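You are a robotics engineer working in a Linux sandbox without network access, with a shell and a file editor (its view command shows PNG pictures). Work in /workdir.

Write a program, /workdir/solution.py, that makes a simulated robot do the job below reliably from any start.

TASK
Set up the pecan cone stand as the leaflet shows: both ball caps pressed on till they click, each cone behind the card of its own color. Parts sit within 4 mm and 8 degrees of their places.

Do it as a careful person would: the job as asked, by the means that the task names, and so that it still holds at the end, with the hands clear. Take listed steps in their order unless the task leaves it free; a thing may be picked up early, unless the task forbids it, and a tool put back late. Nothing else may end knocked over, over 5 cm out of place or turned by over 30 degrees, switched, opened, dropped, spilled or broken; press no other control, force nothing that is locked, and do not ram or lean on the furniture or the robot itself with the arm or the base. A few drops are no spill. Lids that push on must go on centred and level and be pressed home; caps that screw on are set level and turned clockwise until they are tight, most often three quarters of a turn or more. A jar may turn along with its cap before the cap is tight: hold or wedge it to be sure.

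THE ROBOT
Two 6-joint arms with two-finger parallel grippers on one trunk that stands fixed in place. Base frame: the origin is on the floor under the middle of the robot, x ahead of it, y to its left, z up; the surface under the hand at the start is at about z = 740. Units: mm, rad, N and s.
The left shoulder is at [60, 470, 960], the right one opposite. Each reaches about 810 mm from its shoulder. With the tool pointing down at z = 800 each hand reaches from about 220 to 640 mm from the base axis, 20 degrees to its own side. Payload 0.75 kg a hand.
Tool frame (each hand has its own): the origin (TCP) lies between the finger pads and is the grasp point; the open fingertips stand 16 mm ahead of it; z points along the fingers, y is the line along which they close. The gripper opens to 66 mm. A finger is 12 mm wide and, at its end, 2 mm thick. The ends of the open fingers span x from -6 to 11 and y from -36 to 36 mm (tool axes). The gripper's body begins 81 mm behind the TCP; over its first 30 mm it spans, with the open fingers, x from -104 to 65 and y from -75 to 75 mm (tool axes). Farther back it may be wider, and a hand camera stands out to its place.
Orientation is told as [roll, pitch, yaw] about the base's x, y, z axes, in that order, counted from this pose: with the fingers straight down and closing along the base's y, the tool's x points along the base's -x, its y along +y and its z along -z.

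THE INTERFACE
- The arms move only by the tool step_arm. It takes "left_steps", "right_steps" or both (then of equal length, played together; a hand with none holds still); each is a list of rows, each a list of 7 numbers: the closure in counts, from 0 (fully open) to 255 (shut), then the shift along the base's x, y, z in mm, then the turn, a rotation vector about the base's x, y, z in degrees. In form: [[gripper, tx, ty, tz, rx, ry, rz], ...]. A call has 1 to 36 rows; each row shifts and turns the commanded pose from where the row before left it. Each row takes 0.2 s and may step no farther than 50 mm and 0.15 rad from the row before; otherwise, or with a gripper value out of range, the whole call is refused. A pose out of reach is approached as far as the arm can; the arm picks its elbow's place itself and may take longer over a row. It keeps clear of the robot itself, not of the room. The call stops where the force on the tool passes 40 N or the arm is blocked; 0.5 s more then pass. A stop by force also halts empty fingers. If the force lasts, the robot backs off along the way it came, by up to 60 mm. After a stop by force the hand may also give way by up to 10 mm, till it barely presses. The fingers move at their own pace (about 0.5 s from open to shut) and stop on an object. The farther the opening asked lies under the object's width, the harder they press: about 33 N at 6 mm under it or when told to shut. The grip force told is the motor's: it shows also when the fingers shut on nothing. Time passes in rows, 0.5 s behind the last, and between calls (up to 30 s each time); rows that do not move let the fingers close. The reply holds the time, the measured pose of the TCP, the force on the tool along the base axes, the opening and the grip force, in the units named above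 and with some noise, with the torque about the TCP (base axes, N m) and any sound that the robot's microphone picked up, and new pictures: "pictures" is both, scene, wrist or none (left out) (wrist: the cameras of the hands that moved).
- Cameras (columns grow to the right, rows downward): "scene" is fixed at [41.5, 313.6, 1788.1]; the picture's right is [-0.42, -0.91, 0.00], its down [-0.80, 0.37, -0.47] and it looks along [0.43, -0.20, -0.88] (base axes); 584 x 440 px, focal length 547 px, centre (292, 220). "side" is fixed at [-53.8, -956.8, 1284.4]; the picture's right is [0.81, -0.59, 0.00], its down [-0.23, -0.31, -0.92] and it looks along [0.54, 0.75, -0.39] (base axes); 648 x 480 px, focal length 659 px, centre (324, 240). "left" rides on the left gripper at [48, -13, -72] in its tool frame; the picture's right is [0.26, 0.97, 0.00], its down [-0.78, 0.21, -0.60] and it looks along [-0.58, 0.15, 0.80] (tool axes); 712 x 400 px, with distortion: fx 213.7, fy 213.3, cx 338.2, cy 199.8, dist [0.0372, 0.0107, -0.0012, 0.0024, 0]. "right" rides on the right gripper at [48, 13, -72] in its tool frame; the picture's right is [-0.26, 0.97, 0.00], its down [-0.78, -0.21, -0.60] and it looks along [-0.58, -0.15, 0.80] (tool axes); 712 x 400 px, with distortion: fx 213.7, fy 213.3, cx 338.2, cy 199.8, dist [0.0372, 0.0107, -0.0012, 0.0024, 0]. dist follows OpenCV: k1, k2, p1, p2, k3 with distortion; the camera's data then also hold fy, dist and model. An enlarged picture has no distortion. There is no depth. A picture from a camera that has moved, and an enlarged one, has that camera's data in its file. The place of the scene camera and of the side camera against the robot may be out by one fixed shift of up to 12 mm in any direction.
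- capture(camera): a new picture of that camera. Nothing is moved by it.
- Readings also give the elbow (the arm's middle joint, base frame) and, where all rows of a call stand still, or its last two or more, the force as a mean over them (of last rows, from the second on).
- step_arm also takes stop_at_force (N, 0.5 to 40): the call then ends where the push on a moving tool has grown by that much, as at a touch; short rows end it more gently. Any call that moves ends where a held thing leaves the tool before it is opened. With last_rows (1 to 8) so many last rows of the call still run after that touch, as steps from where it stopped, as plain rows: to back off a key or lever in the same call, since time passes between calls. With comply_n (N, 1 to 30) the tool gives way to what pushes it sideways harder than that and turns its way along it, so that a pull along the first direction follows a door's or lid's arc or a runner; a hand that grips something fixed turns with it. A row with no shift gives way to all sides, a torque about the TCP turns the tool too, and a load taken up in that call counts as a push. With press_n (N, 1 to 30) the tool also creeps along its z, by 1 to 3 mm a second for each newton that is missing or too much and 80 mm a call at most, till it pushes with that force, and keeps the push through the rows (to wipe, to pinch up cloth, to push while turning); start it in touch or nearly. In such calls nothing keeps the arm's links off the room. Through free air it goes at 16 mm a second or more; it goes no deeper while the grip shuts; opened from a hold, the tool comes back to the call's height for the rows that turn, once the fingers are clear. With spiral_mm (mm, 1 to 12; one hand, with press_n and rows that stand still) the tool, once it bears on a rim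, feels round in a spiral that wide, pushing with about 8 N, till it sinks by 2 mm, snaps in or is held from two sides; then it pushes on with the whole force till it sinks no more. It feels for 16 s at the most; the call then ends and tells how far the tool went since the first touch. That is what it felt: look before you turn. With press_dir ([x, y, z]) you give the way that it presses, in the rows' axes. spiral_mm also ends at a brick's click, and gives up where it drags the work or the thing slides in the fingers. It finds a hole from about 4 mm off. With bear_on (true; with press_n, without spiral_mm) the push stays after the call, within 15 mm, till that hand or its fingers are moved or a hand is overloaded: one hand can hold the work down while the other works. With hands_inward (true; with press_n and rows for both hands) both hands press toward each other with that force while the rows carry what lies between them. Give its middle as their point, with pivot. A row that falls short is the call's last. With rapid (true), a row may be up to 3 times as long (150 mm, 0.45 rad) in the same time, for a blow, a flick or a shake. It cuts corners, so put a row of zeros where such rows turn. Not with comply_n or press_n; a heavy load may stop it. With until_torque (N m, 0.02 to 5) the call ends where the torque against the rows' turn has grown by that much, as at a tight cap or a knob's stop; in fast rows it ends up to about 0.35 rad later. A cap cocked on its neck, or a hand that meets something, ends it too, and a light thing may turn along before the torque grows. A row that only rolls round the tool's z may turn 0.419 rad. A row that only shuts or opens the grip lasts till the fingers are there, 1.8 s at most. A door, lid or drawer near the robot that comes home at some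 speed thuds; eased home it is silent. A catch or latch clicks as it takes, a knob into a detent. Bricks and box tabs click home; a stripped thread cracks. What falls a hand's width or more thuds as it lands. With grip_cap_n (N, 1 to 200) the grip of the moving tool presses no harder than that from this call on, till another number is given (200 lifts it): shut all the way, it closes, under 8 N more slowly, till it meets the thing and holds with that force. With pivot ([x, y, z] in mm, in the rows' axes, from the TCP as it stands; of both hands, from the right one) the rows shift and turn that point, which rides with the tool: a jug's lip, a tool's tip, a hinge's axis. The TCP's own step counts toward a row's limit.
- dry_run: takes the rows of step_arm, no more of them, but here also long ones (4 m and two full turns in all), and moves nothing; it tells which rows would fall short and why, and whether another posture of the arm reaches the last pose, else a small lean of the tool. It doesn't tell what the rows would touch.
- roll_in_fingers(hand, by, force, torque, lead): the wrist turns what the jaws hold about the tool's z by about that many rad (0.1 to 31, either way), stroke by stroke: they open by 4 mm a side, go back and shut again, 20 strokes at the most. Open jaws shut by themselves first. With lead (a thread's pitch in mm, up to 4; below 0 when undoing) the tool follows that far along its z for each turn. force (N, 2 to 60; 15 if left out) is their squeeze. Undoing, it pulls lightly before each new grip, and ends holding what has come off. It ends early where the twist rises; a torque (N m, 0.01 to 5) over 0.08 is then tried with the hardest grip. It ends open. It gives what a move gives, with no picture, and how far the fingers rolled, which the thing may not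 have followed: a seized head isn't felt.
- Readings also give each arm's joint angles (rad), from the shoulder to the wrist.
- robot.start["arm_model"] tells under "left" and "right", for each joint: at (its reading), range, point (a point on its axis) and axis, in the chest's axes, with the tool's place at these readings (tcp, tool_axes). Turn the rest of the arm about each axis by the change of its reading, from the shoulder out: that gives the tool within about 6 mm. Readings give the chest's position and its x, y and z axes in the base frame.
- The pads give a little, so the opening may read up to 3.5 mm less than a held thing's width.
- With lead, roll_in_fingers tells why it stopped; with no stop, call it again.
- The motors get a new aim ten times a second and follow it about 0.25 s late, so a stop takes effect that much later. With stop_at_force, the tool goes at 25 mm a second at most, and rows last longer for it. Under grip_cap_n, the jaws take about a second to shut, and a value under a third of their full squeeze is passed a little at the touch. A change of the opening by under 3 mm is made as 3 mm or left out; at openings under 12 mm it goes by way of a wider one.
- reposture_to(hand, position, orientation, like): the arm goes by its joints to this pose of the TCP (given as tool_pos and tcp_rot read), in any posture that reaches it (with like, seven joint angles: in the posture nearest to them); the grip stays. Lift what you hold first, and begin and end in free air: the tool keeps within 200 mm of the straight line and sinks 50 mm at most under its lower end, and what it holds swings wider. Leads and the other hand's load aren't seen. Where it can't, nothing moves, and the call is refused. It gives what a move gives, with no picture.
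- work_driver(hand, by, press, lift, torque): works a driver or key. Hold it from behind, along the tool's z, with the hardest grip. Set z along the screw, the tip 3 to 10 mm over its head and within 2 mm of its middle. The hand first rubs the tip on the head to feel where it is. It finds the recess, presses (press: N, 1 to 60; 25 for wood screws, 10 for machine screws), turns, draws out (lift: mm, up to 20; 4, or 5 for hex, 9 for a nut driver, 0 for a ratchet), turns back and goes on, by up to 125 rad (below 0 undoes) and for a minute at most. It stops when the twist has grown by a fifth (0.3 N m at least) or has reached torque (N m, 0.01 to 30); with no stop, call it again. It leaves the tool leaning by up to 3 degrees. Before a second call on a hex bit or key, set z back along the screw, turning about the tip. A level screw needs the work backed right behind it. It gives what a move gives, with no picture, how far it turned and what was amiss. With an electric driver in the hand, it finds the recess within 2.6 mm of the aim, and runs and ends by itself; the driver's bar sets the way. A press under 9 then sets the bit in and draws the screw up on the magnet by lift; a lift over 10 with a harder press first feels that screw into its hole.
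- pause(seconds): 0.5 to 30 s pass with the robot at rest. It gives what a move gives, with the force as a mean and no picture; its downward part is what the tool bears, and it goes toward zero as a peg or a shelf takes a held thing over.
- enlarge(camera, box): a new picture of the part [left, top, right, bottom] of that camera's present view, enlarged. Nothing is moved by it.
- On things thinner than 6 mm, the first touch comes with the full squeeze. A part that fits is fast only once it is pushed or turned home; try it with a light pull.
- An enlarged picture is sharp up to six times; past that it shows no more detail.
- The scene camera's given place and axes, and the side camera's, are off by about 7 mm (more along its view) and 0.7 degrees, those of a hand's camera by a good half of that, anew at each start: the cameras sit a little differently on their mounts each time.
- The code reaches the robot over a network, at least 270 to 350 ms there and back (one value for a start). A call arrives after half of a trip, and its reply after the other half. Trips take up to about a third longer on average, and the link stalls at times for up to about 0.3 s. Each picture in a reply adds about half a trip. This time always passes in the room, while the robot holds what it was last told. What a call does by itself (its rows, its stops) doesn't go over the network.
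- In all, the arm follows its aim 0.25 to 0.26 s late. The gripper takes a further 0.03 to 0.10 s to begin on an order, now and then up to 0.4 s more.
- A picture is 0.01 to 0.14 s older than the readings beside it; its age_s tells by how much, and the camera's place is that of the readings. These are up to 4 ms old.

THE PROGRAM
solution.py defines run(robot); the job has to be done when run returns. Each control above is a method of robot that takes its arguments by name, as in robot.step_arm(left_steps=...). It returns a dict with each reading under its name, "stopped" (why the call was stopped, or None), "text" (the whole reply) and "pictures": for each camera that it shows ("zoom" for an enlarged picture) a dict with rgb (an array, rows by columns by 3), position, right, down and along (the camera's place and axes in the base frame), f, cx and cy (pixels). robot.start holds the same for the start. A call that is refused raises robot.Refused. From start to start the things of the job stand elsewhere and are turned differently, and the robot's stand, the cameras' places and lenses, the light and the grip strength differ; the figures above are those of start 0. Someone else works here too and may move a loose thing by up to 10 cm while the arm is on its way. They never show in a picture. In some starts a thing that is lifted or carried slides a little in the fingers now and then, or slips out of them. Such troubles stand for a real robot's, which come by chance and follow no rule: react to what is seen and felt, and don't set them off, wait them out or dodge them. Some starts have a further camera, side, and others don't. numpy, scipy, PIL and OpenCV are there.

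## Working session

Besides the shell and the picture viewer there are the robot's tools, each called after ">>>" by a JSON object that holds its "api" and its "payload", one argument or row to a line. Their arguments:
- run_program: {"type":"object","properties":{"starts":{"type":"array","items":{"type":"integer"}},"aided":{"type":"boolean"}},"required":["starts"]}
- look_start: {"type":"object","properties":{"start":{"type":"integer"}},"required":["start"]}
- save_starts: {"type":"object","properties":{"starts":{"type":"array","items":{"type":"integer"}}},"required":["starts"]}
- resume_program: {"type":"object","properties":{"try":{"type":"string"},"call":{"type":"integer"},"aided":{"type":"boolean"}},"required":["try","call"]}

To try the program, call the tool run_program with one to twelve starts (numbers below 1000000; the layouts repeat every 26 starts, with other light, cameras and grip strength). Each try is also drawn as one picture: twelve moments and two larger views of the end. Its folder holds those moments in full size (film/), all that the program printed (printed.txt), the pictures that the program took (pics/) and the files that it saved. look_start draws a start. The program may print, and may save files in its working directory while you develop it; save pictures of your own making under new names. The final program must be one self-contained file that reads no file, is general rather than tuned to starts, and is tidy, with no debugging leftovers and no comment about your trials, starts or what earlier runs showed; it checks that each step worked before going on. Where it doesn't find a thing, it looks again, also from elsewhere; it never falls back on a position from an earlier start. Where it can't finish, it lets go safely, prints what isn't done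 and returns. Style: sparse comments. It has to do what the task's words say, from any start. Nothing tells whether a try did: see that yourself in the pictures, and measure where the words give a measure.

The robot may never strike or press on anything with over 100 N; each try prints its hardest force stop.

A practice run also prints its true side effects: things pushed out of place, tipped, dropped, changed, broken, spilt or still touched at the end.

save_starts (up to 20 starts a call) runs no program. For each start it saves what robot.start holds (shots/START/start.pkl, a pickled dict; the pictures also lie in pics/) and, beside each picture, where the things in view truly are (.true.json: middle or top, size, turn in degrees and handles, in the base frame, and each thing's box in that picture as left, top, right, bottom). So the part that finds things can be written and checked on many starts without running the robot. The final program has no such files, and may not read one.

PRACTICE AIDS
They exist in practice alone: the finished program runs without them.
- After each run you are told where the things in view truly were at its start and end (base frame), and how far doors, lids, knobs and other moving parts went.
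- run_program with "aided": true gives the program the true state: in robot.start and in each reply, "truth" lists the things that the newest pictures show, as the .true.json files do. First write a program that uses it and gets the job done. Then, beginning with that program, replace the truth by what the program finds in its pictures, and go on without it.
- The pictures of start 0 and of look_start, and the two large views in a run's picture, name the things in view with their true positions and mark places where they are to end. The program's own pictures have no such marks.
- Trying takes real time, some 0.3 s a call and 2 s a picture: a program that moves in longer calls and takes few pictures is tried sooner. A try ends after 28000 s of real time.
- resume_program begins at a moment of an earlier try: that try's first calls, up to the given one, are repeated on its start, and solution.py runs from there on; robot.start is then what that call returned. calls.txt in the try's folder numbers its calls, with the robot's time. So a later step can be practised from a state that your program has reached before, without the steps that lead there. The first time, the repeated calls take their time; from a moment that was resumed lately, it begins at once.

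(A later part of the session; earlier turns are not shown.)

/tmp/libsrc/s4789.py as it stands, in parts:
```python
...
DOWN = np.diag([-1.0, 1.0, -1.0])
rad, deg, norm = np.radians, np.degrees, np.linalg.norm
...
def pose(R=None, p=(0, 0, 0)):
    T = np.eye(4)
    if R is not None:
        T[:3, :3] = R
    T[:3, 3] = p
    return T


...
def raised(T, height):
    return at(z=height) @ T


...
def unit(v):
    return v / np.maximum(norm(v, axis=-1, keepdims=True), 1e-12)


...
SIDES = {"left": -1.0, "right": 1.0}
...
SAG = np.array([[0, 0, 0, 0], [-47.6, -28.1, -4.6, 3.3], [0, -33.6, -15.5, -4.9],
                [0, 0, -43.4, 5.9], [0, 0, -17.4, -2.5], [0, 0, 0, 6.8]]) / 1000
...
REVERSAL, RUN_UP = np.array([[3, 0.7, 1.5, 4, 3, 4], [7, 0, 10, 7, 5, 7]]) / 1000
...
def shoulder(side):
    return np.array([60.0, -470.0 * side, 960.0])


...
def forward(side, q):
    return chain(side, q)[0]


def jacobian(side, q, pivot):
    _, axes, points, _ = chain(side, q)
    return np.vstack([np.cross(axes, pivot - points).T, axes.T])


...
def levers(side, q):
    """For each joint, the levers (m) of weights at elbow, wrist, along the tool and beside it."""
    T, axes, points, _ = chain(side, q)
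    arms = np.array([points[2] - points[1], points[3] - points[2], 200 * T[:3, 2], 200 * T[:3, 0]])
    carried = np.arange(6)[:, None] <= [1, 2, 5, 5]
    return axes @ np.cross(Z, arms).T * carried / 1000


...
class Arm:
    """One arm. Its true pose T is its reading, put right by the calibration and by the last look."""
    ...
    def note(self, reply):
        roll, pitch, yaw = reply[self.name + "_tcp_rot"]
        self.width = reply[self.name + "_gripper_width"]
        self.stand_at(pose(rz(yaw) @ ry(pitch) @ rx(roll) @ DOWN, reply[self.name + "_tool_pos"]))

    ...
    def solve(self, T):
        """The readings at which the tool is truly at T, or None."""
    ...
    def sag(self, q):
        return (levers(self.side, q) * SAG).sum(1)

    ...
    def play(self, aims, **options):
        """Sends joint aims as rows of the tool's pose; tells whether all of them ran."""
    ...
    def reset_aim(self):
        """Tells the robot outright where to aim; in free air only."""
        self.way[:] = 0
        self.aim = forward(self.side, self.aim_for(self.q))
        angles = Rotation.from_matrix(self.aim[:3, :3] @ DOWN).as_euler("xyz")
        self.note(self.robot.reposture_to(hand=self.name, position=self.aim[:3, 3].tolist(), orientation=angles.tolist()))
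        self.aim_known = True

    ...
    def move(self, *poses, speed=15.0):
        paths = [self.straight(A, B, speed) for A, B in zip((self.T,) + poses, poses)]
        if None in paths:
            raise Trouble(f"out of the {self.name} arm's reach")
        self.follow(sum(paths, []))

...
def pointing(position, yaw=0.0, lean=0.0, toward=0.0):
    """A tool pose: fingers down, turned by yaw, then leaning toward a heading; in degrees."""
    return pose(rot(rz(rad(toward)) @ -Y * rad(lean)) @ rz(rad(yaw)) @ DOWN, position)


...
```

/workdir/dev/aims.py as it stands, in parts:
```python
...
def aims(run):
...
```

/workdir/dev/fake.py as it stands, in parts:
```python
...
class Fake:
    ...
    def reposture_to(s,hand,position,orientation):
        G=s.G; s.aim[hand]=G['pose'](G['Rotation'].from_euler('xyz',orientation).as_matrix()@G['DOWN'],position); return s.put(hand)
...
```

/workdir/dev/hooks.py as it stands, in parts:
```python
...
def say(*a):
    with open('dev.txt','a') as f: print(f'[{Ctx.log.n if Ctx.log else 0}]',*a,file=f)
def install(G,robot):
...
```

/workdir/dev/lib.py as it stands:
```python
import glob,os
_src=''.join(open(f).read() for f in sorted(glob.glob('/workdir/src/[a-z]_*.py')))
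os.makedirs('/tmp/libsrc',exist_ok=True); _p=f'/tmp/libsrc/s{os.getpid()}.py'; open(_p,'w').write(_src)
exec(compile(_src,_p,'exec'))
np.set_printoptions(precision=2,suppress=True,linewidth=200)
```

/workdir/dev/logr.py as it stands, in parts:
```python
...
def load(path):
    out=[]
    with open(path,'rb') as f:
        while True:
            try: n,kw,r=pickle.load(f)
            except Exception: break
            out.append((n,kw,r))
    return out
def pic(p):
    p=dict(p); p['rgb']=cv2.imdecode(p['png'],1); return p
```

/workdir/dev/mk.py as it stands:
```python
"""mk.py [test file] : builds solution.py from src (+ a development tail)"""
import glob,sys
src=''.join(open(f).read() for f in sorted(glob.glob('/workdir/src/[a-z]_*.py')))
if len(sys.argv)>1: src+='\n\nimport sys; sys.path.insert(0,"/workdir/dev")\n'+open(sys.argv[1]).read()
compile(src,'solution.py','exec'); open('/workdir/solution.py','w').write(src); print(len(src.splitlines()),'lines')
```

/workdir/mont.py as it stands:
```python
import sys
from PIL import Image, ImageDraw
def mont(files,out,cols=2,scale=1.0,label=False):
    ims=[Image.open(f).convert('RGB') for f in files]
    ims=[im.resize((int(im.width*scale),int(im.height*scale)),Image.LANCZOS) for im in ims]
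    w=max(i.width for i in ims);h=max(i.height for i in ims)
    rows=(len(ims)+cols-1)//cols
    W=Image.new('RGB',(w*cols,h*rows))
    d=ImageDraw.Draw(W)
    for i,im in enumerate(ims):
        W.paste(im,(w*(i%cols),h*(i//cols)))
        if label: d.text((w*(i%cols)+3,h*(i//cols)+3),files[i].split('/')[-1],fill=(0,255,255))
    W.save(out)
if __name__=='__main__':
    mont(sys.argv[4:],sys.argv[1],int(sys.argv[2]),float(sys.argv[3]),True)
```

View /tmp/m.png

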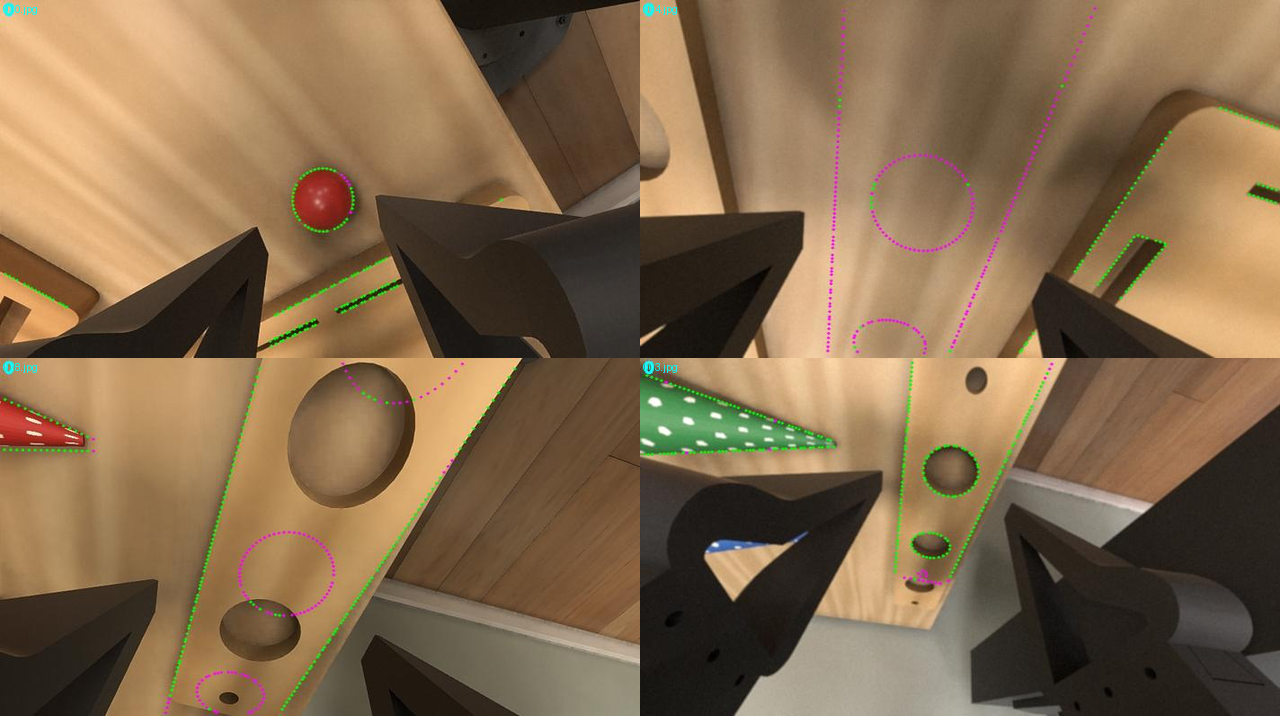

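```bash
cd /workdir; cat > dev/t5.py <<'E'
import hooks,os,traceback
from hooks import say
def run(robot):
    robot=hooks.install(globals(),robot)
    try:
        arm=Arm(robot,'right'); arm.reset_aim()
        T=pointing((340,-40,930),40,10,60)
        arm.move(pointing((340,-400,1010),20),pointing((340,-40,1010),40,10,60),T,speed=35)
        rng=np.random.default_rng(0); inward = unit((shoulder(arm.side) - T[:3, 3]) * [1, 1, 0]); tang=np.cross(Z,inward)
        def trial(name,make,n=7):
            out=[]
            for k in range(n):
                A=pose(p=rng.normal(size=3))@T; aims=make(A); arm.play(aims)
                e=aims[-1]-arm.q-arm.sag(arm.q); c=jacobian(1,arm.q,arm.T[:3,3])@e
                out.append(np.r_[e*1000,c[:3]@inward,c[:3]@tang,c[2],deg(c[3:])])
            out=np.array(out)[1:]; say(name,'\n mean',out.mean(0).round(1),'\n sd  ',out.std(0).round(2),'\n z',out[:,8].round(1))
        def cart(off,ts):
            def make(A):
                qs=[arm.solve(pose(p=off*(1-t))@A) for t in ts]
                return [q+arm.sag(q) for q in qs]
            return make
        big,small,two=(0,0,1,1),(0,0,.3,.6,.8,.93,1,1),(0,0,.5,1,1)
        for nm,off in (('out',22*Z+7*inward+5*tang),('in',22*Z-7*inward+5*tang),('vert',22*Z)):
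            trial(nm+' big',cart(off,big)); trial(nm+' small',cart(off,small))
        trial('out two',cart(22*Z+7*inward+5*tang,two))
        trial('out 5mm last',cart(22*Z+7*inward+5*tang,(0,0,.4,.79,1,1)))
        def joint(ts):
            def make(A):
                q,top=arm.solve(A),arm.solve(raised(A,22)); top=top-2*RUN_UP*np.where(q-top>-.0005,1,-1)
                return [x+arm.sag(x) for x in (top+(q-top)*t for t in ts)]
            return make
        trial('joint big',joint(big)); trial('joint small',joint(small))
    except Exception: say(traceback.format_exc()); print(traceback.format_exc()[-200:])
E
python3 dev/mk.py dev/t5.py; grep -n "grasp\|look\|lay\|slide" runs/022_start30/dev.txt | cut -c1-170 | head -24;  head -4 runs/022_start29/dev.txt | cut -c1-200
```

```text
2039 lines
3:[45] grasp left shelf at [354.  64. 740.] lean 10
5:[48] look1 left0.86 shelf 0.79 d[-5.1 -0.6  0. ] [ 0.   0.  -0.5] lb[-0.3 -0.1  0.5]0.24 0.8s
11:[53] lay [327. 330. 740.]
12:[58] look2 left0.78,scene0.91,side0.85 shelf 0.75 d[-1.9 -0.1  0.2] [-0.1  0.5 -0.5] lb[-1.   0.1  0. ]0.34 1.5s
17:[63] look3 left0.82 shelf 0.75 d[-0.4  0.6  0. ] [ 0.   0.  -0.3] lb[-0.5 -0.2 -0.5]0.20 0.8s
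19:[63] grasp left shelf at [444.  73. 740.] lean 10
21:[66] look4 left0.98 shelf 0.98 d[-0.   0.2  0. ] [ 0.  0. -0.] lb[ 0.2 -0.1 -0. ]0.19 0.1s
28:[72] lay [316. 331. 750.]
29:[76] look5 left0.89,scene0.92,side0.90 shelf 0.90 d[-0.6  1.9  0.3] [-0.2  0.5  0. ] lb[-1.3  0.5 -0.1]0.05 0.5s
34:[81] look6 left0.84 shelf 0.97 d[1.3 0.5 0. ] [ 0.   0.  -0.7] lb[-1.4  0.6 -0.2]0.11 0.3s
36:[81] slide base 14 to [420.  60.] -8
37:[81] grasp left base at [615. 105. 740.] lean 15
39:[84] look7 left0.97 base 0.98 d[-0.1 -0.2  0. ] [ 0.   0.  -0.1] lb[-0.5 -0.6 -0.7]0.06 0.3s
45:[91] look8 left0.96,scene0.95 base 0.98 d[0.6 1.2 0. ] [0.  0.  0.3] lb[-0.7 -0.1 -0.6]0.11 0.4s
47:[94] look9 left0.90,scene0.96 base 0.98 d[-0.5 -0.2  0. ] [0.  0.  0.1] lb[-0.7  0.1 -0.9]0.10 0.5s
49:[97] look10 left0.87,scene0.96 base 0.96 d[-0.1 -0.   0. ] [0.  0.  0.2] lb[-0.6  0.1 -0.7]0.12 0.5s
51:[100] look11 left0.89,scene0.93 base 0.95 d[ 0.2 -1.   0. ] [0.  0.  0.6] lb[-0.2  0.7  0.3]0.22 0.4s
55:[105] look12 left0.93,scene0.94 base 0.97 d[-3.1  0.8  0. ] [-0.  0. -0.] lb[0.2 0.2 0. ]0.25 0.4s
57:[105] slide base 2 to [420.  58.] -7
58:[105] grasp left base at [435.  73. 740.] lean 0
60:[108] look13 left0.88 base 0.88 d[0.2 0.5 0. ] [-0.  -0.  -0.1] lb[-0.  -0.1  1.4]0.39 0.1s
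65:[114] look14 left0.85,scene0.95 base 0.93 d[-1.  -0.1  0. ] [0.  0.  0.1] lb[-0.6 -0.4  1. ]0.23 0.5s
69:[119] look15 left0.93,scene0.97 base 0.96 d[-1.3 -0.4 -0. ] [-0.   0.  -0.1] lb[-0.2 -0.2  1.4]0.20 0.3s
71:[119] grasp right board at [ 523. -148.  746.] lean 20
[44] missing [] edge 237.0
[44] CHECKPOINT survey wall 255s
[44] grasp left shelf at [391.  97. 740.] lean 10
[45] set_fingers 66 -> 66.0
```

>>> {"api": "run_program", "payload": {
  "starts": [0]
}}

```text
start 0: the program ran to its end; ended at 150 s after 72 calls; force stops 0; side effects: none; picture: runs/023_start0/film.png
truly, at the start (base frame, mm): stand base middle [592.0, 70.0, 748.0], turned -85.0 degrees; end board middle [510.0, -123.0, 812.0], turned -86.0 degrees; cone shelf middle [355.0, 70.0, 745.0], turned -90.0 degrees; sign post middle [558.0, -220.0, 788.0], turned -86.0 degrees; end board middle [513.0, -173.0, 812.0], turned -86.0 degrees; cone shelf middle [441.0, 55.0, 745.0], turned -92.0 degrees; sign post middle [474.0, -225.0, 788.0], turned -86.0 degrees; sign board middle [516.0, -409.0, 762.0], turned -164.0 degrees; red pecan cone middle [455.0, 255.0, 753.0], turned -90.0 degrees; red pecan cone middle [615.0, 331.0, 753.0], turned -90.0 degrees; red flavor card middle [524.0, -286.0, 766.0], turned -86.0 degrees; green pecan cone middle [455.0, 331.0, 753.0], turned -90.0 degrees; green pecan cone middle [615.0, 407.0, 753.0], turned -90.0 degrees; green flavor card middle [572.0, -283.0, 766.0], turned -86.0 degrees; blue pecan cone middle [455.0, 407.0, 753.0], turned -90.0 degrees; blue pecan cone middle [615.0, 255.0, 753.0], turned -90.0 degrees
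truly, at the end (base frame, mm): stand base middle [592.0, 70.0, 748.0], turned -85.0 degrees; end board middle [510.0, -123.0, 812.0], turned -86.0 degrees; cone shelf middle [355.0, 70.0, 745.0], turned -90.0 degrees; sign post middle [558.0, -220.0, 788.0], turned -86.0 degrees; end board middle [513.0, -173.0, 812.0], turned -86.0 degrees; cone shelf middle [441.0, 55.0, 745.0], turned -92.0 degrees; sign post middle [474.0, -225.0, 788.0], turned -86.0 degrees; sign board middle [516.0, -409.0, 762.0], turned -164.0 degrees; red pecan cone middle [455.0, 255.0, 753.0], turned -90.0 degrees; red pecan cone middle [615.0, 331.0, 753.0], turned -90.0 degrees; red flavor card middle [524.0, -286.0, 766.0], turned -86.0 degrees; green pecan cone middle [455.0, 331.0, 753.0], turned -90.0 degrees; green pecan cone middle [615.0, 407.0, 753.0], turned -90.0 degrees; green flavor card middle [572.0, -283.0, 766.0], turned -86.0 degrees; blue pecan cone middle [455.0, 407.0, 753.0], turned -90.0 degrees; blue pecan cone middle [615.0, 255.0, 753.0], turned -90.0 degrees
```

```bash
cd /workdir; cat runs/023_start0/dev.txt; cat runs/022_start30/printed.txt | head; grep -i -A3 "moved\|someone" runs/022_start30/calls.txt | head
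```

```text
[9] out big 
 mean [ 0.6 14.2  3.2  0.9 -4.5 -3.2  0.3 -0.5 -8.2 -0.6  0.4  0.2] 
 sd   [1.85 2.63 3.52 0.75 1.58 2.1  0.83 0.85 1.38 0.19 0.11 0.01] 
 z [-8.4 -7.3 -8.7 -9.5 -9.7 -5.7]
[16] out small 
 mean [ 4.3 10.4 11.4  0.5 -9.8  0.9  1.3 -2.3 -8.7 -0.6  0.4  0.2] 
 sd   [1.22 1.31 3.12 0.6  1.45 1.42 0.6  0.61 1.11 0.14 0.06 0.03] 
 z [ -6.9 -10.   -8.3  -7.9  -9.8  -9.4]
[23] in big 
 mean [  2.   -5.4  16.3   1.  -10.6  -1.4   2.1  -1.2  -2.2   0.    0.    0.2] 
 sd   [1.44 5.1  5.35 0.83 3.47 1.01 0.89 0.86 3.59 0.31 0.23 0.04] 
 z [-8.  -6.  -1.7  1.6  0.3  0.7]
[30] in small 
 mean [  4.5  -4.2  18.4   1.1 -11.3   0.4   2.5  -2.5  -3.4  -0.1   0.1   0.2] 
 sd   [0.99 4.12 2.86 1.04 1.6  1.3  0.63 0.41 2.57 0.23 0.11 0.05] 
 z [-6.7 -1.3 -0.9 -1.5 -7.2 -3. ]
[37] vert big 
 mean [  3.4  -1.9  21.5   0.3 -12.6   0.    3.2  -1.8  -5.6  -0.3   0.2   0.2] 
 sd   [1.85 1.76 3.8  0.72 3.48 1.4  0.51 0.86 1.91 0.14 0.1  0.05] 
 z [-4.1 -8.8 -3.7 -6.  -7.2 -3.9]
[44] vert small 
 mean [  1.9   3.2  22.    0.4 -13.8  -0.8   3.1  -1.1  -8.4  -0.5   0.4   0.1] 
 sd   [1.86 2.53 3.07 0.79 1.7  1.68 0.47 0.91 1.92 0.18 0.11 0.06] 
 z [ -6.2  -7.8  -8.7 -11.4 -10.   -6.1]
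[51] out two 
 mean [  4.8  11.4  12.7   0.1 -10.2   1.5   1.6  -2.5  -9.7  -0.7   0.5   0.2] 
 sd   [0.66 1.87 3.2  0.77 3.07 1.09 0.73 0.23 0.3  0.13 0.08 0.04] 
 z [ -9.8  -9.6  -9.4 -10.1 -10.   -9.3]
[58] out 5mm last 
 mean [ 6.2 11.2 10.2  0.1 -9.3  3.1  1.1 -3.2 -8.8 -0.6  0.4  0.2] 
 sd   [0.93 1.96 2.57 0.7  1.41 1.38 0.61 0.43 1.33 0.17 0.08 0.03] 
 z [ -8.7  -9.7  -6.3  -9.6  -8.1 -10.3]
[65] joint big 
 mean [ 7.2  7.1 18.   0.8 -9.1  2.8  3.1 -3.9 -9.3 -0.7  0.6  0.2] 
 sd   [3.19 2.99 6.82 3.68 4.61 3.7  0.81 1.03 0.71 0.07 0.17 0.12] 
 z [ -7.8  -9.3  -9.4 -10.2  -9.4  -9.5]
[72] joint small 
 mean [ 6.   4.7 16.2  4.  -5.5  0.8  3.3 -3.9 -7.6 -0.6  0.7  0.2] 
 sd   [1.13 3.63 2.78 4.47 2.68 3.23 0.38 0.43 1.72 0.21 0.18 0.07] 
 z [-9.5 -8.1 -8.7 -4.1 -7.9 -7. ]
^^^^^^^^^^^^^^^^^^^^^
  File "solution.py", line 1681, in sight
    raise Trouble(f"the {thing} isn't to be seen where it should be")
<run_path>.Trouble: the shelf isn't to be seen where it should be
```

```bash
cd /workdir; cat > dev/t5.py <<'E'
import hooks,os,traceback
from hooks import say
def run(robot):
    robot=hooks.install(globals(),robot)
    try:
        arm=Arm(robot,'right'); arm.reset_aim()
        T=pointing((300,-150,850),40,10,60)
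        arm.move(pointing((300,-400,1010),20),pointing((300,-150,1010),40,10,60),T,speed=35)
        rng=np.random.default_rng(0); inward = unit((shoulder(arm.side) - T[:3, 3]) * [1, 1, 0]); tang=np.cross(Z,inward)
        def rep(q):
            arm.aim=forward(arm.side,q); angles = Rotation.from_matrix(arm.aim[:3, :3] @ DOWN).as_euler("xyz")
            arm.note(arm.robot.reposture_to(hand=arm.name, position=arm.aim[:3, 3].tolist(), orientation=angles.tolist()))
        def trial(name,make,n=8,how=None):
            out=[]
            for k in range(n):
                A=pose(p=rng.normal(size=3))@T; row=[]
                for aims in make(A):
                    aims=[x+arm.sag(x) for x in aims]
                    rep(aims[-1]) if how else arm.play(aims)
                    e=aims[-1]-arm.q-arm.sag(arm.q); c=jacobian(1,arm.q,arm.T[:3,3])@e
                    row.append(np.r_[e*1000,c[:3]@inward,c[:3]@tang,c[2],deg(c[3:]),np.array(robot.last['right_contact_force'])@inward])
                out.append(row)
            out=np.array(out)[1:]; say(name)
            for k in range(out.shape[1]): say('  ',k,'mean',out[:,k].mean(0).round(1),'\n         sd  ',out[:,k].std(0).round(1))
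        def cart(off,*calls): return lambda A:[[arm.solve(pose(p=off*(1-t))@A) for t in ts] for ts in calls]
        off=16*Z+5*inward+5*tang
        trial('a',cart(off,(0,0),(1,1)))
        trial('b one call',cart(off,(0,0,0,0,1,1)))
        trial('c small',cart(off,(0,0),(.3,.6,.8,.93,1,1)))
        trial('h further 6',cart(off,(0,0),(1,1),(1.35,1.35)))
        trial('i rep further 6',cart(off,(0,0),(1,1),(1.35,1.35)),how=1)
        trial('j 9 down',lambda A:cart(off,(0,0),(1,1))(A)+[[arm.solve(raised(A,-9))]*2])
        def joint(d,*calls): return lambda A:[[arm.solve(A)-np.array(d)/1000*(1-t) for t in ts] for ts in calls]
        trial('e joint elbow-',joint((15,80,-45,15,-35,15),(0,0),(1,1),(1.2,1.2)))
        trial('g joint elbow- small',joint((15,80,-45,15,-35,15),(0,0),(.3,.6,.8,.93,1,1),(1.05,1.1,1.15,1.2,1.2)))
        trial('f joint elbow+',joint((15,50,45,15,-80,15),(0,0),(1,1),(1.2,1.2)))
    except Exception: say(traceback.format_exc()); print(traceback.format_exc()[-200:])
E
python3 dev/mk.py dev/t5.py
```

```text
2043 lines
```

>>> {"api": "run_program", "payload": {
  "starts": [0]
}}

```text
start 0: the program ran to its end; ended at 257 s after 186 calls; force stops 0; side effects: none; picture: runs/024_start0/film.png
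truly, at the start (base frame, mm): stand base middle [592.0, 70.0, 748.0], turned -85.0 degrees; end board middle [510.0, -123.0, 812.0], turned -86.0 degrees; cone shelf middle [355.0, 70.0, 745.0], turned -90.0 degrees; sign post middle [558.0, -220.0, 788.0], turned -86.0 degrees; end board middle [513.0, -173.0, 812.0], turned -86.0 degrees; cone shelf middle [441.0, 55.0, 745.0], turned -92.0 degrees; sign post middle [474.0, -225.0, 788.0], turned -86.0 degrees; sign board middle [516.0, -409.0, 762.0], turned -164.0 degrees; red pecan cone middle [455.0, 255.0, 753.0], turned -90.0 degrees; red pecan cone middle [615.0, 331.0, 753.0], turned -90.0 degrees; red flavor card middle [524.0, -286.0, 766.0], turned -86.0 degrees; green pecan cone middle [455.0, 331.0, 753.0], turned -90.0 degrees; green pecan cone middle [615.0, 407.0, 753.0], turned -90.0 degrees; green flavor card middle [572.0, -283.0, 766.0], turned -86.0 degrees; blue pecan cone middle [455.0, 407.0, 753.0], turned -90.0 degrees; blue pecan cone middle [615.0, 255.0, 753.0], turned -90.0 degrees
truly, at the end (base frame, mm): stand base middle [592.0, 70.0, 748.0], turned -85.0 degrees; end board middle [510.0, -123.0, 812.0], turned -86.0 degrees; cone shelf middle [355.0, 70.0, 745.0], turned -90.0 degrees; sign post middle [558.0, -220.0, 788.0], turned -86.0 degrees; end board middle [513.0, -173.0, 812.0], turned -86.0 degrees; cone shelf middle [441.0, 55.0, 745.0], turned -92.0 degrees; sign post middle [474.0, -225.0, 788.0], turned -86.0 degrees; sign board middle [516.0, -409.0, 762.0], turned -164.0 degrees; red pecan cone middle [455.0, 255.0, 753.0], turned -90.0 degrees; red pecan cone middle [615.0, 331.0, 753.0], turned -90.0 degrees; red flavor card middle [524.0, -286.0, 766.0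], turned -86.0 degrees; green pecan cone middle [455.0, 331.0, 753.0], turned -90.0 degrees; green pecan cone middle [615.0, 407.0, 753.0], turned -90.0 degrees; green flavor card middle [572.0, -283.0, 766.0], turned -86.0 degrees; blue pecan cone middle [455.0, 407.0, 753.0], turned -90.0 degrees; blue pecan cone middle [615.0, 255.0, 753.0], turned -90.0 degrees
```

```bash
cd /workdir; cat runs/024_start0/dev.txt
```

```text
[18] a
[18]    0 mean [ -3.3 -13.9   3.6   1.5  -1.4  -3.9  -0.3   1.1   4.5   0.5  -0.4  -0.   -5.2] 
         sd   [1.8 1.6 5.7 2.1 1.9 1.7 2.2 0.6 1.1 0.2 0.2 0.1 2.9]
[18]    1 mean [  1.3  10.4   3.   -0.  -10.6  -0.2   0.2  -0.4  -4.6  -0.1   0.1   0.1   4.2] 
         sd   [1.3 2.  2.7 2.1 4.1 1.9 1.5 0.4 1.  0.3 0.2 0.1 3. ]
[26] b one call
[26]    0 mean [ 2.  11.4 -0.6 -0.9 -8.3  0.7 -0.7 -0.6 -4.1 -0.1  0.   0.1  4.2] 
         sd   [1.5 1.5 2.9 0.6 1.9 1.9 1.2 0.6 0.7 0.2 0.1 0.  1.9]
[42] c small
[42]    0 mean [ -2.9 -13.5   4.6   0.5   0.1  -2.9   0.5   1.1   4.1   0.4  -0.3  -0.   -6.6] 
         sd   [1.9 1.8 4.8 1.1 2.1 2.8 1.7 0.8 0.9 0.2 0.1 0.1 2.2]
[42]    1 mean [ 2.4  9.3  1.6 -1.7 -4.9  1.5  0.6 -0.7 -4.  -0.3  0.2  0.1  1.7] 
         sd   [1.  1.  4.4 0.5 2.1 1.3 1.5 0.4 1.1 0.2 0.1 0.  1.7]
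[66] h further 6
[66]    0 mean [ -2.7 -13.5  -2.4   1.    4.9  -3.7  -1.3   0.9   5.8   0.5  -0.4   0.   -4.8] 
         sd   [1.8 2.2 4.1 1.1 2.6 2.2 1.6 0.7 1.2 0.2 0.2 0.  2.7]
[66]    1 mean [ 2.4  8.6 -4.2 -0.4 -2.6  1.6 -1.2 -0.9 -2.2 -0.1  0.1  0.1  4.2] 
         sd   [1.1 1.3 2.9 1.2 2.6 1.3 1.2 0.4 1.1 0.2 0.2 0.1 2.6]
[66]    2 mean [ 2.2  8.2 -5.4 -1.6 -2.5  2.5 -1.7 -0.6 -1.8 -0.  -0.   0.   4.8] 
         sd   [1.4 1.2 2.  1.5 2.2 2.3 0.8 0.5 0.6 0.1 0.1 0.1 1.6]
[90] i rep further 6
[90]    0 mean [ -2.3 -14.9   4.    0.5   0.9  -2.6   0.3   0.8   4.8   0.4  -0.4  -0.   -5.5] 
         sd   [0.6 0.8 3.5 1.1 1.  1.7 1.2 0.3 0.9 0.1 0.1 0.  1.7]
[90]    1 mean [ 3.7 10.1  1.4 -1.4 -8.8  3.2 -0.1 -1.2 -4.1 -0.2  0.1  0.1  3.3] 
         sd   [0.5 0.7 3.  1.2 1.1 1.3 1.  0.1 0.8 0.1 0.1 0.1 1.2]
[90]    2 mean [ 3.3  9.2 -0.4 -1.  -6.6  2.1 -0.4 -1.2 -3.3 -0.1  0.   0.1  4.2] 
         sd   [1.2 1.  1.9 1.3 0.7 2.2 0.8 0.4 0.7 0.1 0.1 0.  1.7]
[114] j 9 down
[114]    0 mean [ -3.5 -14.3   3.9   1.   -3.1  -4.9  -0.5   1.3   4.7   0.6  -0.5   0.   -3.9] 
         sd   [1.5 2.5 5.5 1.1 1.1 1.8 1.9 0.6 1.2 0.2 0.1 0.  2.9]
[114]    1 mean [ 2.1  8.8  1.5 -0.7 -9.9  0.7 -0.4 -0.7 -3.6 -0.  -0.   0.1  5.2] 
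         sd   [1.7 1.6 4.8 0.9 2.2 2.  1.5 0.7 1.2 0.2 0.1 0.  2. ]
[114]    2 mean [ 1.9  9.4  7.8 -0.2 -8.7  0.1  2.4 -0.7 -5.6 -0.4  0.3  0.1  0.2] 
         sd   [1.3 1.6 2.6 0.9 1.9 1.5 0.8 0.5 0.8 0.1 0.1 0.  1.6]
[138] e joint elbow-
[138]    0 mean [ -0.7 -11.7   5.9  -5.2   3.5   0.1   1.9   0.9   2.8  -0.   -0.3   0.1  -8.5] 
         sd   [1.8 3.2 3.5 2.8 2.9 3.6 0.8 0.5 0.9 0.1 0.1 0.1 0.7]
[138]    1 mean [ 3.4 12.4 -9.   1.6 -2.6  2.4 -2.7 -1.5 -2.4  0.   0.1 -0.   7. ] 
         sd   [2.7 3.2 4.8 4.6 4.5 5.2 1.  0.6 0.5 0.1 0.2 0.2 0.5]
[138]    2 mean [ 2.3 12.5 -9.9  3.4 -1.8  0.9 -2.8 -1.3 -2.3  0.1  0.1 -0.   6.9] 
         sd   [1.6 1.6 2.3 5.  3.7 4.7 0.5 0.2 0.7 0.1 0.2 0.  0.8]
[162] g joint elbow- small
[162]    0 mean [ -0.4 -13.1  10.2  -3.1   2.3   0.2   3.1   0.5   2.2  -0.1  -0.1   0.1  -8.4] 
         sd   [2.5 2.3 4.8 3.  3.9 4.3 1.1 0.8 0.5 0.1 0.2 0.1 0.4]
[162]    1 mean [ 0.6 11.7 -4.9  9.6 -4.1 -5.9 -1.5 -1.4 -3.2  0.1  0.4  0.   6.6] 
         sd   [2.2 2.  3.2 3.7 2.4 3.2 0.7 0.5 0.6 0.1 0.2 0.2 0.4]
[162]    2 mean [ 0.9 10.5 -3.   2.9 -3.8 -1.5 -0.7 -0.7 -3.3 -0.1  0.2  0.   5.5] 
         sd   [1.6 0.7 1.9 6.6 3.9 5.5 0.6 0.7 0.3 0.2 0.2 0.1 2.2]
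[186] f joint elbow+
[186]    0 mean [ -3.1 -16.8   1.8  -0.1  -1.   -5.9  -1.    1.3   6.3   0.7  -0.6   0.2  -0.5] 
         sd   [1.9 1.9 4.5 2.6 4.9 3.3 0.8 0.6 0.6 0.1 0.2 0.1 0.7]
[186]    1 mean [-0.   7.9 12.5  7.5 -4.9 -5.8  4.6 -1.  -6.4 -0.5  0.8  0.1 -0.8] 
         sd   [1.9 2.  2.6 3.3 4.7 3.4 0.4 0.5 1.  0.1 0.1 0.1 1.5]
[186]    2 mean [ 0.3  7.2 12.8  5.6 -5.1 -1.7  4.7 -0.9 -6.1 -0.5  0.7 -0.1 -1.4] 
         sd   [1.1 2.8 3.  3.  3.9 3.5 0.7 0.3 0.8 0.1 0.1 0.1 0.6]
```

```bash
cd /workdir; cat > /tmp/lag.py <<'E'
import sys; sys.path.insert(0,'/workdir/dev')
from aims import *
R={}
for i,h,Q,q,r in aims('024_start0'):
    if i>114:
        s=SIDES[h]; T=forward(s,q); J=jacobian(s,q,T[:3,3]); inward=unit((shoulder(1)-T[:3,3])*[1,1,0])
        e=(Q[-1]-q-(levers(s,q)*SAG).sum(1)); c=J@e
        R[i]=np.r_[c[:3]@inward,c[:3]@np.cross(Z,inward),c[2],deg(c[3:]),e*1000,Q[-1]*1000%1.534]
for a in (118,142,166):
    A=np.array([R[i+1] for i in range(a,a+21,3)]); B=np.array([R[i+2] for i in range(a,a+21,3)])
    print(np.c_[A[:,:6],B[:,:6]].round(1)); print('sd of change',(B-A)[:,:6].std(0).round(2),'mean',(B-A)[:,:6].mean(0).round(2))
E
OMP_NUM_THREADS=1 python3 /tmp/lag.py
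```

```text
[[-1.7 -2.8 -3.2  0.  -0.1  0.2 -2.1 -1.4 -3.1 -0.   0.  -0. ]
 [-2.5 -1.7 -2.6 -0.1 -0.1  0.1 -2.8 -1.  -2.7 -0.   0.  -0. ]
 [-1.6 -1.5 -1.5  0.   0.3  0.  -2.2 -1.6 -0.9  0.1  0.5 -0.1]
 [-2.6 -1.  -1.7  0.1  0.3  0.  -3.5 -1.1 -1.7  0.2  0.4 -0.1]
 [-4.8 -0.9 -2.6  0.   0.3 -0.5 -3.  -1.5 -2.5 -0.   0.2  0. ]
 [-2.9 -1.2 -2.3  0.2 -0.1  0.1 -3.2 -1.2 -2.3  0.2 -0.   0. ]
 [-2.4 -1.6 -2.8 -0.1  0.1 -0.1 -2.9 -1.3 -2.7 -0.   0.  -0.1]]
sd of change [0.82 0.59 0.23 0.07 0.1  0.22] mean [-0.16  0.22  0.13  0.04  0.05 -0.04]
[[-2.5 -0.8 -2.8  0.2  0.4 -0.1 -0.8  0.4 -2.9 -0.4  0.  -0. ]
 [-2.  -1.1 -2.8  0.1  0.4  0.1 -1.2 -1.  -3.2  0.2  0.5 -0. ]
 [-2.2 -1.2 -3.   0.1  0.4 -0.   0.6 -1.8 -3.5 -0.3  0.5  0.2]
 [-1.4 -1.4 -3.5  0.2  0.5 -0.3 -1.2  0.3 -3.6 -0.1 -0.  -0.2]
 [-0.8 -1.9 -2.8  0.1  0.1  0.3 -0.4 -1.1 -3.5 -0.2  0.2  0.3]
 [-0.8 -2.4 -2.9 -0.   0.3  0.2 -1.3 -0.9 -3.  -0.   0.4 -0.1]
 [-0.7 -1.4 -4.5  0.1  0.6  0.  -1.  -0.8 -3.3  0.  -0.1  0. ]]
sd of change [1.07 0.75 0.57 0.22 0.31 0.16] mean [ 0.72  0.74 -0.11 -0.21 -0.16  0.01]
[[ 4.8 -0.2 -4.5 -0.6  0.7  0.2  5.8 -0.7 -6.5 -0.5  0.8  0. ]
 [ 3.9 -1.5 -6.1 -0.6  0.6  0.1  4.2 -0.8 -6.3 -0.6  0.8 -0.1]
 [ 4.8 -1.2 -8.1 -0.5  0.5  0.1  4.  -1.4 -7.7 -0.5  0.8 -0.2]
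 [ 5.1 -1.1 -6.5 -0.5  0.9 -0.   5.5 -1.  -6.4 -0.8  0.7 -0.1]
 [ 4.8 -0.3 -6.8 -0.5  0.9 -0.   4.7 -0.4 -5.2 -0.4  0.5 -0.1]
 [ 4.4 -1.5 -7.1 -0.6  0.9  0.   4.1 -0.7 -5.8 -0.4  0.4  0.1]
 [ 4.4 -1.3 -5.8 -0.5  0.8 -0.1  4.4 -1.1 -5.2 -0.6  0.8 -0.2]]
sd of change [0.52 0.44 1.1  0.16 0.27 0.1 ] mean [ 0.09  0.13  0.28 -0.   -0.06 -0.16]
```

```bash
cd /workdir; cat > /tmp/fr.py <<'E'
import sys,glob,pickle; sys.path.insert(0,'/workdir/dev')
from aims import *
D=[]
for run in sorted(glob.glob('/workdir/runs/02[02-4]_*'))+sorted(glob.glob('/workdir/runs/01[089]_*')):
    run=run.split('/')[-1]; hist={'left':[],'right':[]}
    try: A=aims(run)
    except Exception as e: print(run,e); continue
    for i,h,Q,q,r in A:
        hist[h]+=list(Q); H=np.array(hist[h][-40:]); 
        if len(Q)<3 or r['stopped']: continue
        trav=np.zeros(6)
        for j in range(6):
            d=H[-1,j]-H[::-1,j]; k=np.flatnonzero(abs(d)>1e-3)
            if not len(k): continue
            s=np.sign(d[k[0]]); d=d*s; back=np.flatnonzero(d<np.maximum.accumulate(d)-1e-3); trav[j]=s*d[:back[0] if len(back) else None].max()
        D.append((run,h,q,Q[-1]-q,trav,levers(SIDES[h],q),r[h+'_gripper_width']))
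pickle.dump(D,open('/tmp/fr.pkl','wb'))
from scipy.optimize import least_squares
for j in range(6):
    S=[d for d in D if abs(d[4][j])>(.03,.055,.05,.03,.03,.03)[j]]
    L=np.array([d[5][j] for d in S]); y=np.array([d[3][j] for d in S])*1000; w=np.sign([d[4][j] for d in S])
    def res(p): g=L@p[:4]; return g+p[6]*0+w*(p[4]+p[5]*abs(g))-y
    p=least_squares(lambda p:np.r_[res(p),.01*(p[:4]-SAG[j]*1000),p[6]],np.r_[SAG[j]*1000,3,0,0],loss='soft_l1',f_scale=2).x
    print(j,len(S),p.round(2),'mad',np.median(abs(res(p))).round(2),'sag range',np.percentile(L@p[:4],[5,95]).round(1))
    if j in(1,2):
        for run in sorted({(d[0],d[1]) for d in S}):
            m=np.array([(d[0],d[1])==run for d in S]); print('    ',run,[(int((m&(w==s)).sum()),np.median(-res(p)[m&(w==s)]).round(1)) for s in(-1,1) if (m&(w==s)).any()])
E
OMP_NUM_THREADS=1 python3 /tmp/fr.py 2>&1 | sed 's/np.float64//g'
```

```text
0 313 [0.   0.   0.   0.   2.09 0.   0.  ] mad 1.87 sag range [0. 0.]
1 500 [-44.96 -34.98  -6.35  -0.41   1.98   0.62   0.  ] mad 2.2 sag range [-22.5  -8.8]
     ('010_start27', 'left') [(6, (-1.0)), (6, (-1.2))]
     ('010_start27', 'right') [(7, (-2.0)), (6, (0.1))]
     ('018_start0', 'left') [(9, (1.7)), (10, (2.6))]
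     ('018_start0', 'right') [(4, (-1.1)), (4, (-2.6))]
     ('019_start0', 'left') [(8, (0.5)), (15, (0.4))]
     ('019_start0', 'right') [(4, (2.0)), (4, (-1.8))]
     ('020_start0', 'left') [(19, (-0.7)), (30, (-1.2))]
     ('020_start0', 'right') [(10, (-0.7)), (23, (-1.4))]
     ('020_start27', 'left') [(7, (1.2)), (11, (1.3))]
     ('020_start27', 'right') [(4, (-0.9)), (4, (-1.6))]
     ('022_start0', 'left') [(26, (1.1)), (34, (0.2))]
     ('022_start0', 'right') [(10, (-1.0)), (21, (0.9))]
     ('022_start27', 'left') [(25, (-1.0)), (34, (-1.3))]
     ('022_start27', 'right') [(12, (1.0)), (18, (1.0))]
     ('022_start29', 'left') [(6, (-0.2)), (12, (-0.1))]
     ('022_start29', 'right') [(4, (-5.1)), (3, (-2.1))]
     ('022_start30', 'left') [(25, (-0.3)), (34, (-0.6))]
     ('022_start30', 'right') [(10, (0.7)), (17, (-0.6))]
     ('023_start0', 'right') [(1, (1.3))]
     ('024_start0', 'right') [(17, (1.1))]
2 391 [  0.   -32.47 -25.46 -12.84   3.27   0.51   0.  ] mad 2.99 sag range [-11.9  -5.3]
     ('010_start27', 'left') [(8, (1.4)), (5, (-0.1))]
     ('010_start27', 'right') [(7, (-2.1)), (7, (-0.9))]
     ('018_start0', 'left') [(8, (-2.0)), (9, (1.3))]
     ('018_start0', 'right') [(4, (2.1)), (5, (0.0))]
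     ('019_start0', 'left') [(7, (1.5)), (8, (-0.1))]
     ('019_start0', 'right') [(4, (3.4)), (5, (0.4))]
     ('020_start0', 'left') [(12, (-2.2)), (14, (-1.2))]
     ('020_start0', 'right') [(10, (4.4)), (13, (2.1))]
     ('020_start27', 'left') [(6, (-1.4)), (6, (-0.7))]
     ('020_start27', 'right') [(4, (1.8)), (5, (0.1))]
     ('022_start0', 'left') [(17, (0.0)), (24, (1.2))]
     ('022_start0', 'right') [(13, (1.9)), (12, (-1.0))]
     ('022_start27', 'left') [(15, (-0.9)), (19, (-1.2))]
     ('022_start27', 'right') [(14, (-3.5)), (14, (-2.3))]
     ('022_start29', 'left') [(6, (0.5)), (7, (-2.2))]
     ('022_start29', 'right') [(4, (-1.0)), (5, (1.9))]
     ('022_start30', 'left') [(15, (-2.4)), (19, (-4.5))]
     ('022_start30', 'right') [(11, (-1.7)), (11, (-1.6))]
     ('023_start0', 'right') [(29, (8.9))]
     ('024_start0', 'right') [(8, (1.7)), (1, (-4.0))]
3 345 [  0.     0.   -49.35  -4.12   1.38   0.04   0.  ] mad 2.5 sag range [-4.1  5.8]
4 743 [ 0.    0.   -5.18  6.03  0.05  3.32  0.  ] mad 3.51 sag range [-1.5  0.9]
5 462 [ 0.    0.    0.   21.79  2.31  1.04  0.  ] mad 3.43 sag range [-0.6  0.4]
```

```bash
cd /workdir; python3 - <<'E'
import sys; sys.path.insert(0,'dev')
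from logr import load,pic
import cv2,numpy as np
L=load('runs/022_start27/log.pkl'); a=pic(L[254][2]['pictures']['zoom'])['rgb']
L=load('runs/022_start0/log.pkl'); b=[pic(L[i][2]['pictures']['zoom'])['rgb'] for i in (294,302,303,304)]
print(a.shape,[x.shape for x in b])
for i,x in enumerate([a]+b): cv2.imwrite(f'/tmp/c{i}.png',x[...,::-1])
E
python3 mont.py /tmp/m.png 2 1 /tmp/c0.png /tmp/c2.png; python3 mont.py /tmp/m2.png 1 0.75 runs/022_start0/looks/034.jpg
```

```text
(398, 712, 3) [(398, 712, 3), (398, 712, 3), (440, 584, 3), (480, 648, 3)]
```

View /tmp/m.png

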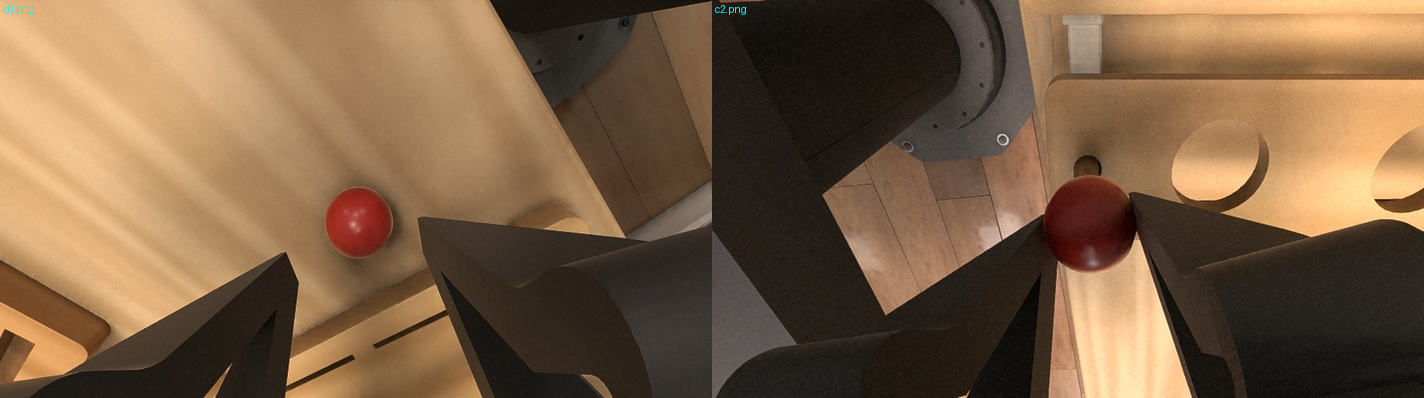

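View /tmp/m2.png

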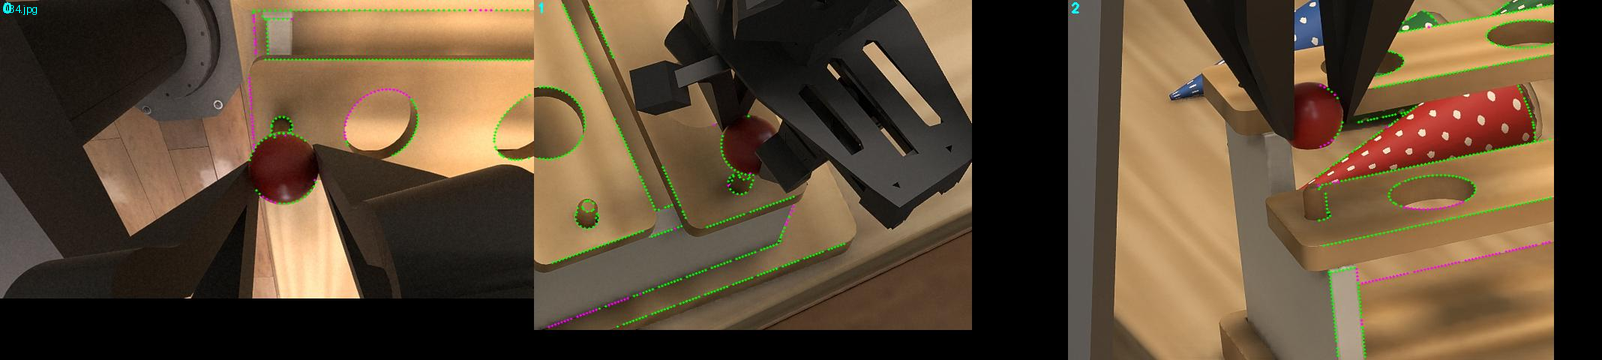

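```bash
cd /workdir; R=runs/022_start30/looks; python3 mont.py /tmp/m.png 2 0.8 $R/001.jpg $R/003.jpg $R/006.jpg $(grep "grasp left shelf" -A3 runs/022_start30/dev.txt | grep -o "look[0-9]*" | sed -n 3p | sed 's/look//' | xargs printf "$R/%03d.jpg"); grep "grasp left shelf" -A12 runs/022_start30/dev.txt | tail -32 | cut -c1-150 | head -14
```

```text
[72] lay [316. 331. 750.]
[76] look5 left0.89,scene0.92,side0.90 shelf 0.90 d[-0.6  1.9  0.3] [-0.2  0.5  0. ] lb[-1.3  0.5 -0.1]0.05 0.5s
[77] descend miss [ 0.  -1.2  0.9] [ 0.1 -0.3 -0.3] z 779.2 way [ 1.  1.  1. -1. -1.  1.]
[78] move miss [ 0.1 -0.7 -2.1] [-0.2  0.   0.1] z 768.1 F [-1.6, 2.2, 12.7]
--
[180] grasp left shelf at [316. 332. 750.] lean 10
[181] set_fingers 66 -> 66.0
[183] look24 left0.82 shelf 0.98 d[-1.8 22.8  0. ] [ 0.   0.  -4.7] lb[-0.6 -0.  -0.4]0.28 0.8s
[184] descend miss [ 0.9 -1.2  1.2] [-0.3 -0.4 -0. ] z 798.5 way [ 1.  1.  1. -1. -1.  1.]
[185] descend miss [-0.8  0.2 -0.2] [-0.2  0.1 -0.1] z 799.9 way [ 1.  1.  1. -1. -1.  1.]
[186] move miss [-0.5 -0.2 -0.6] [-0.2  0.2  0. ] z 770.3 F [1.3, -0.5, 3.4]
[187] set_fingers 0 -> 53.0
[188] move miss [-0.1  0.6 -0.5] [ 0.1 -0.   0.2] z 783.4 F [1.4, -0.6, -6.7]
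[189] move miss [-0.8  0.8 -0.8] [-0. -0. -0.] z 804.2 F [0.5, 0.2, -7.1]
```

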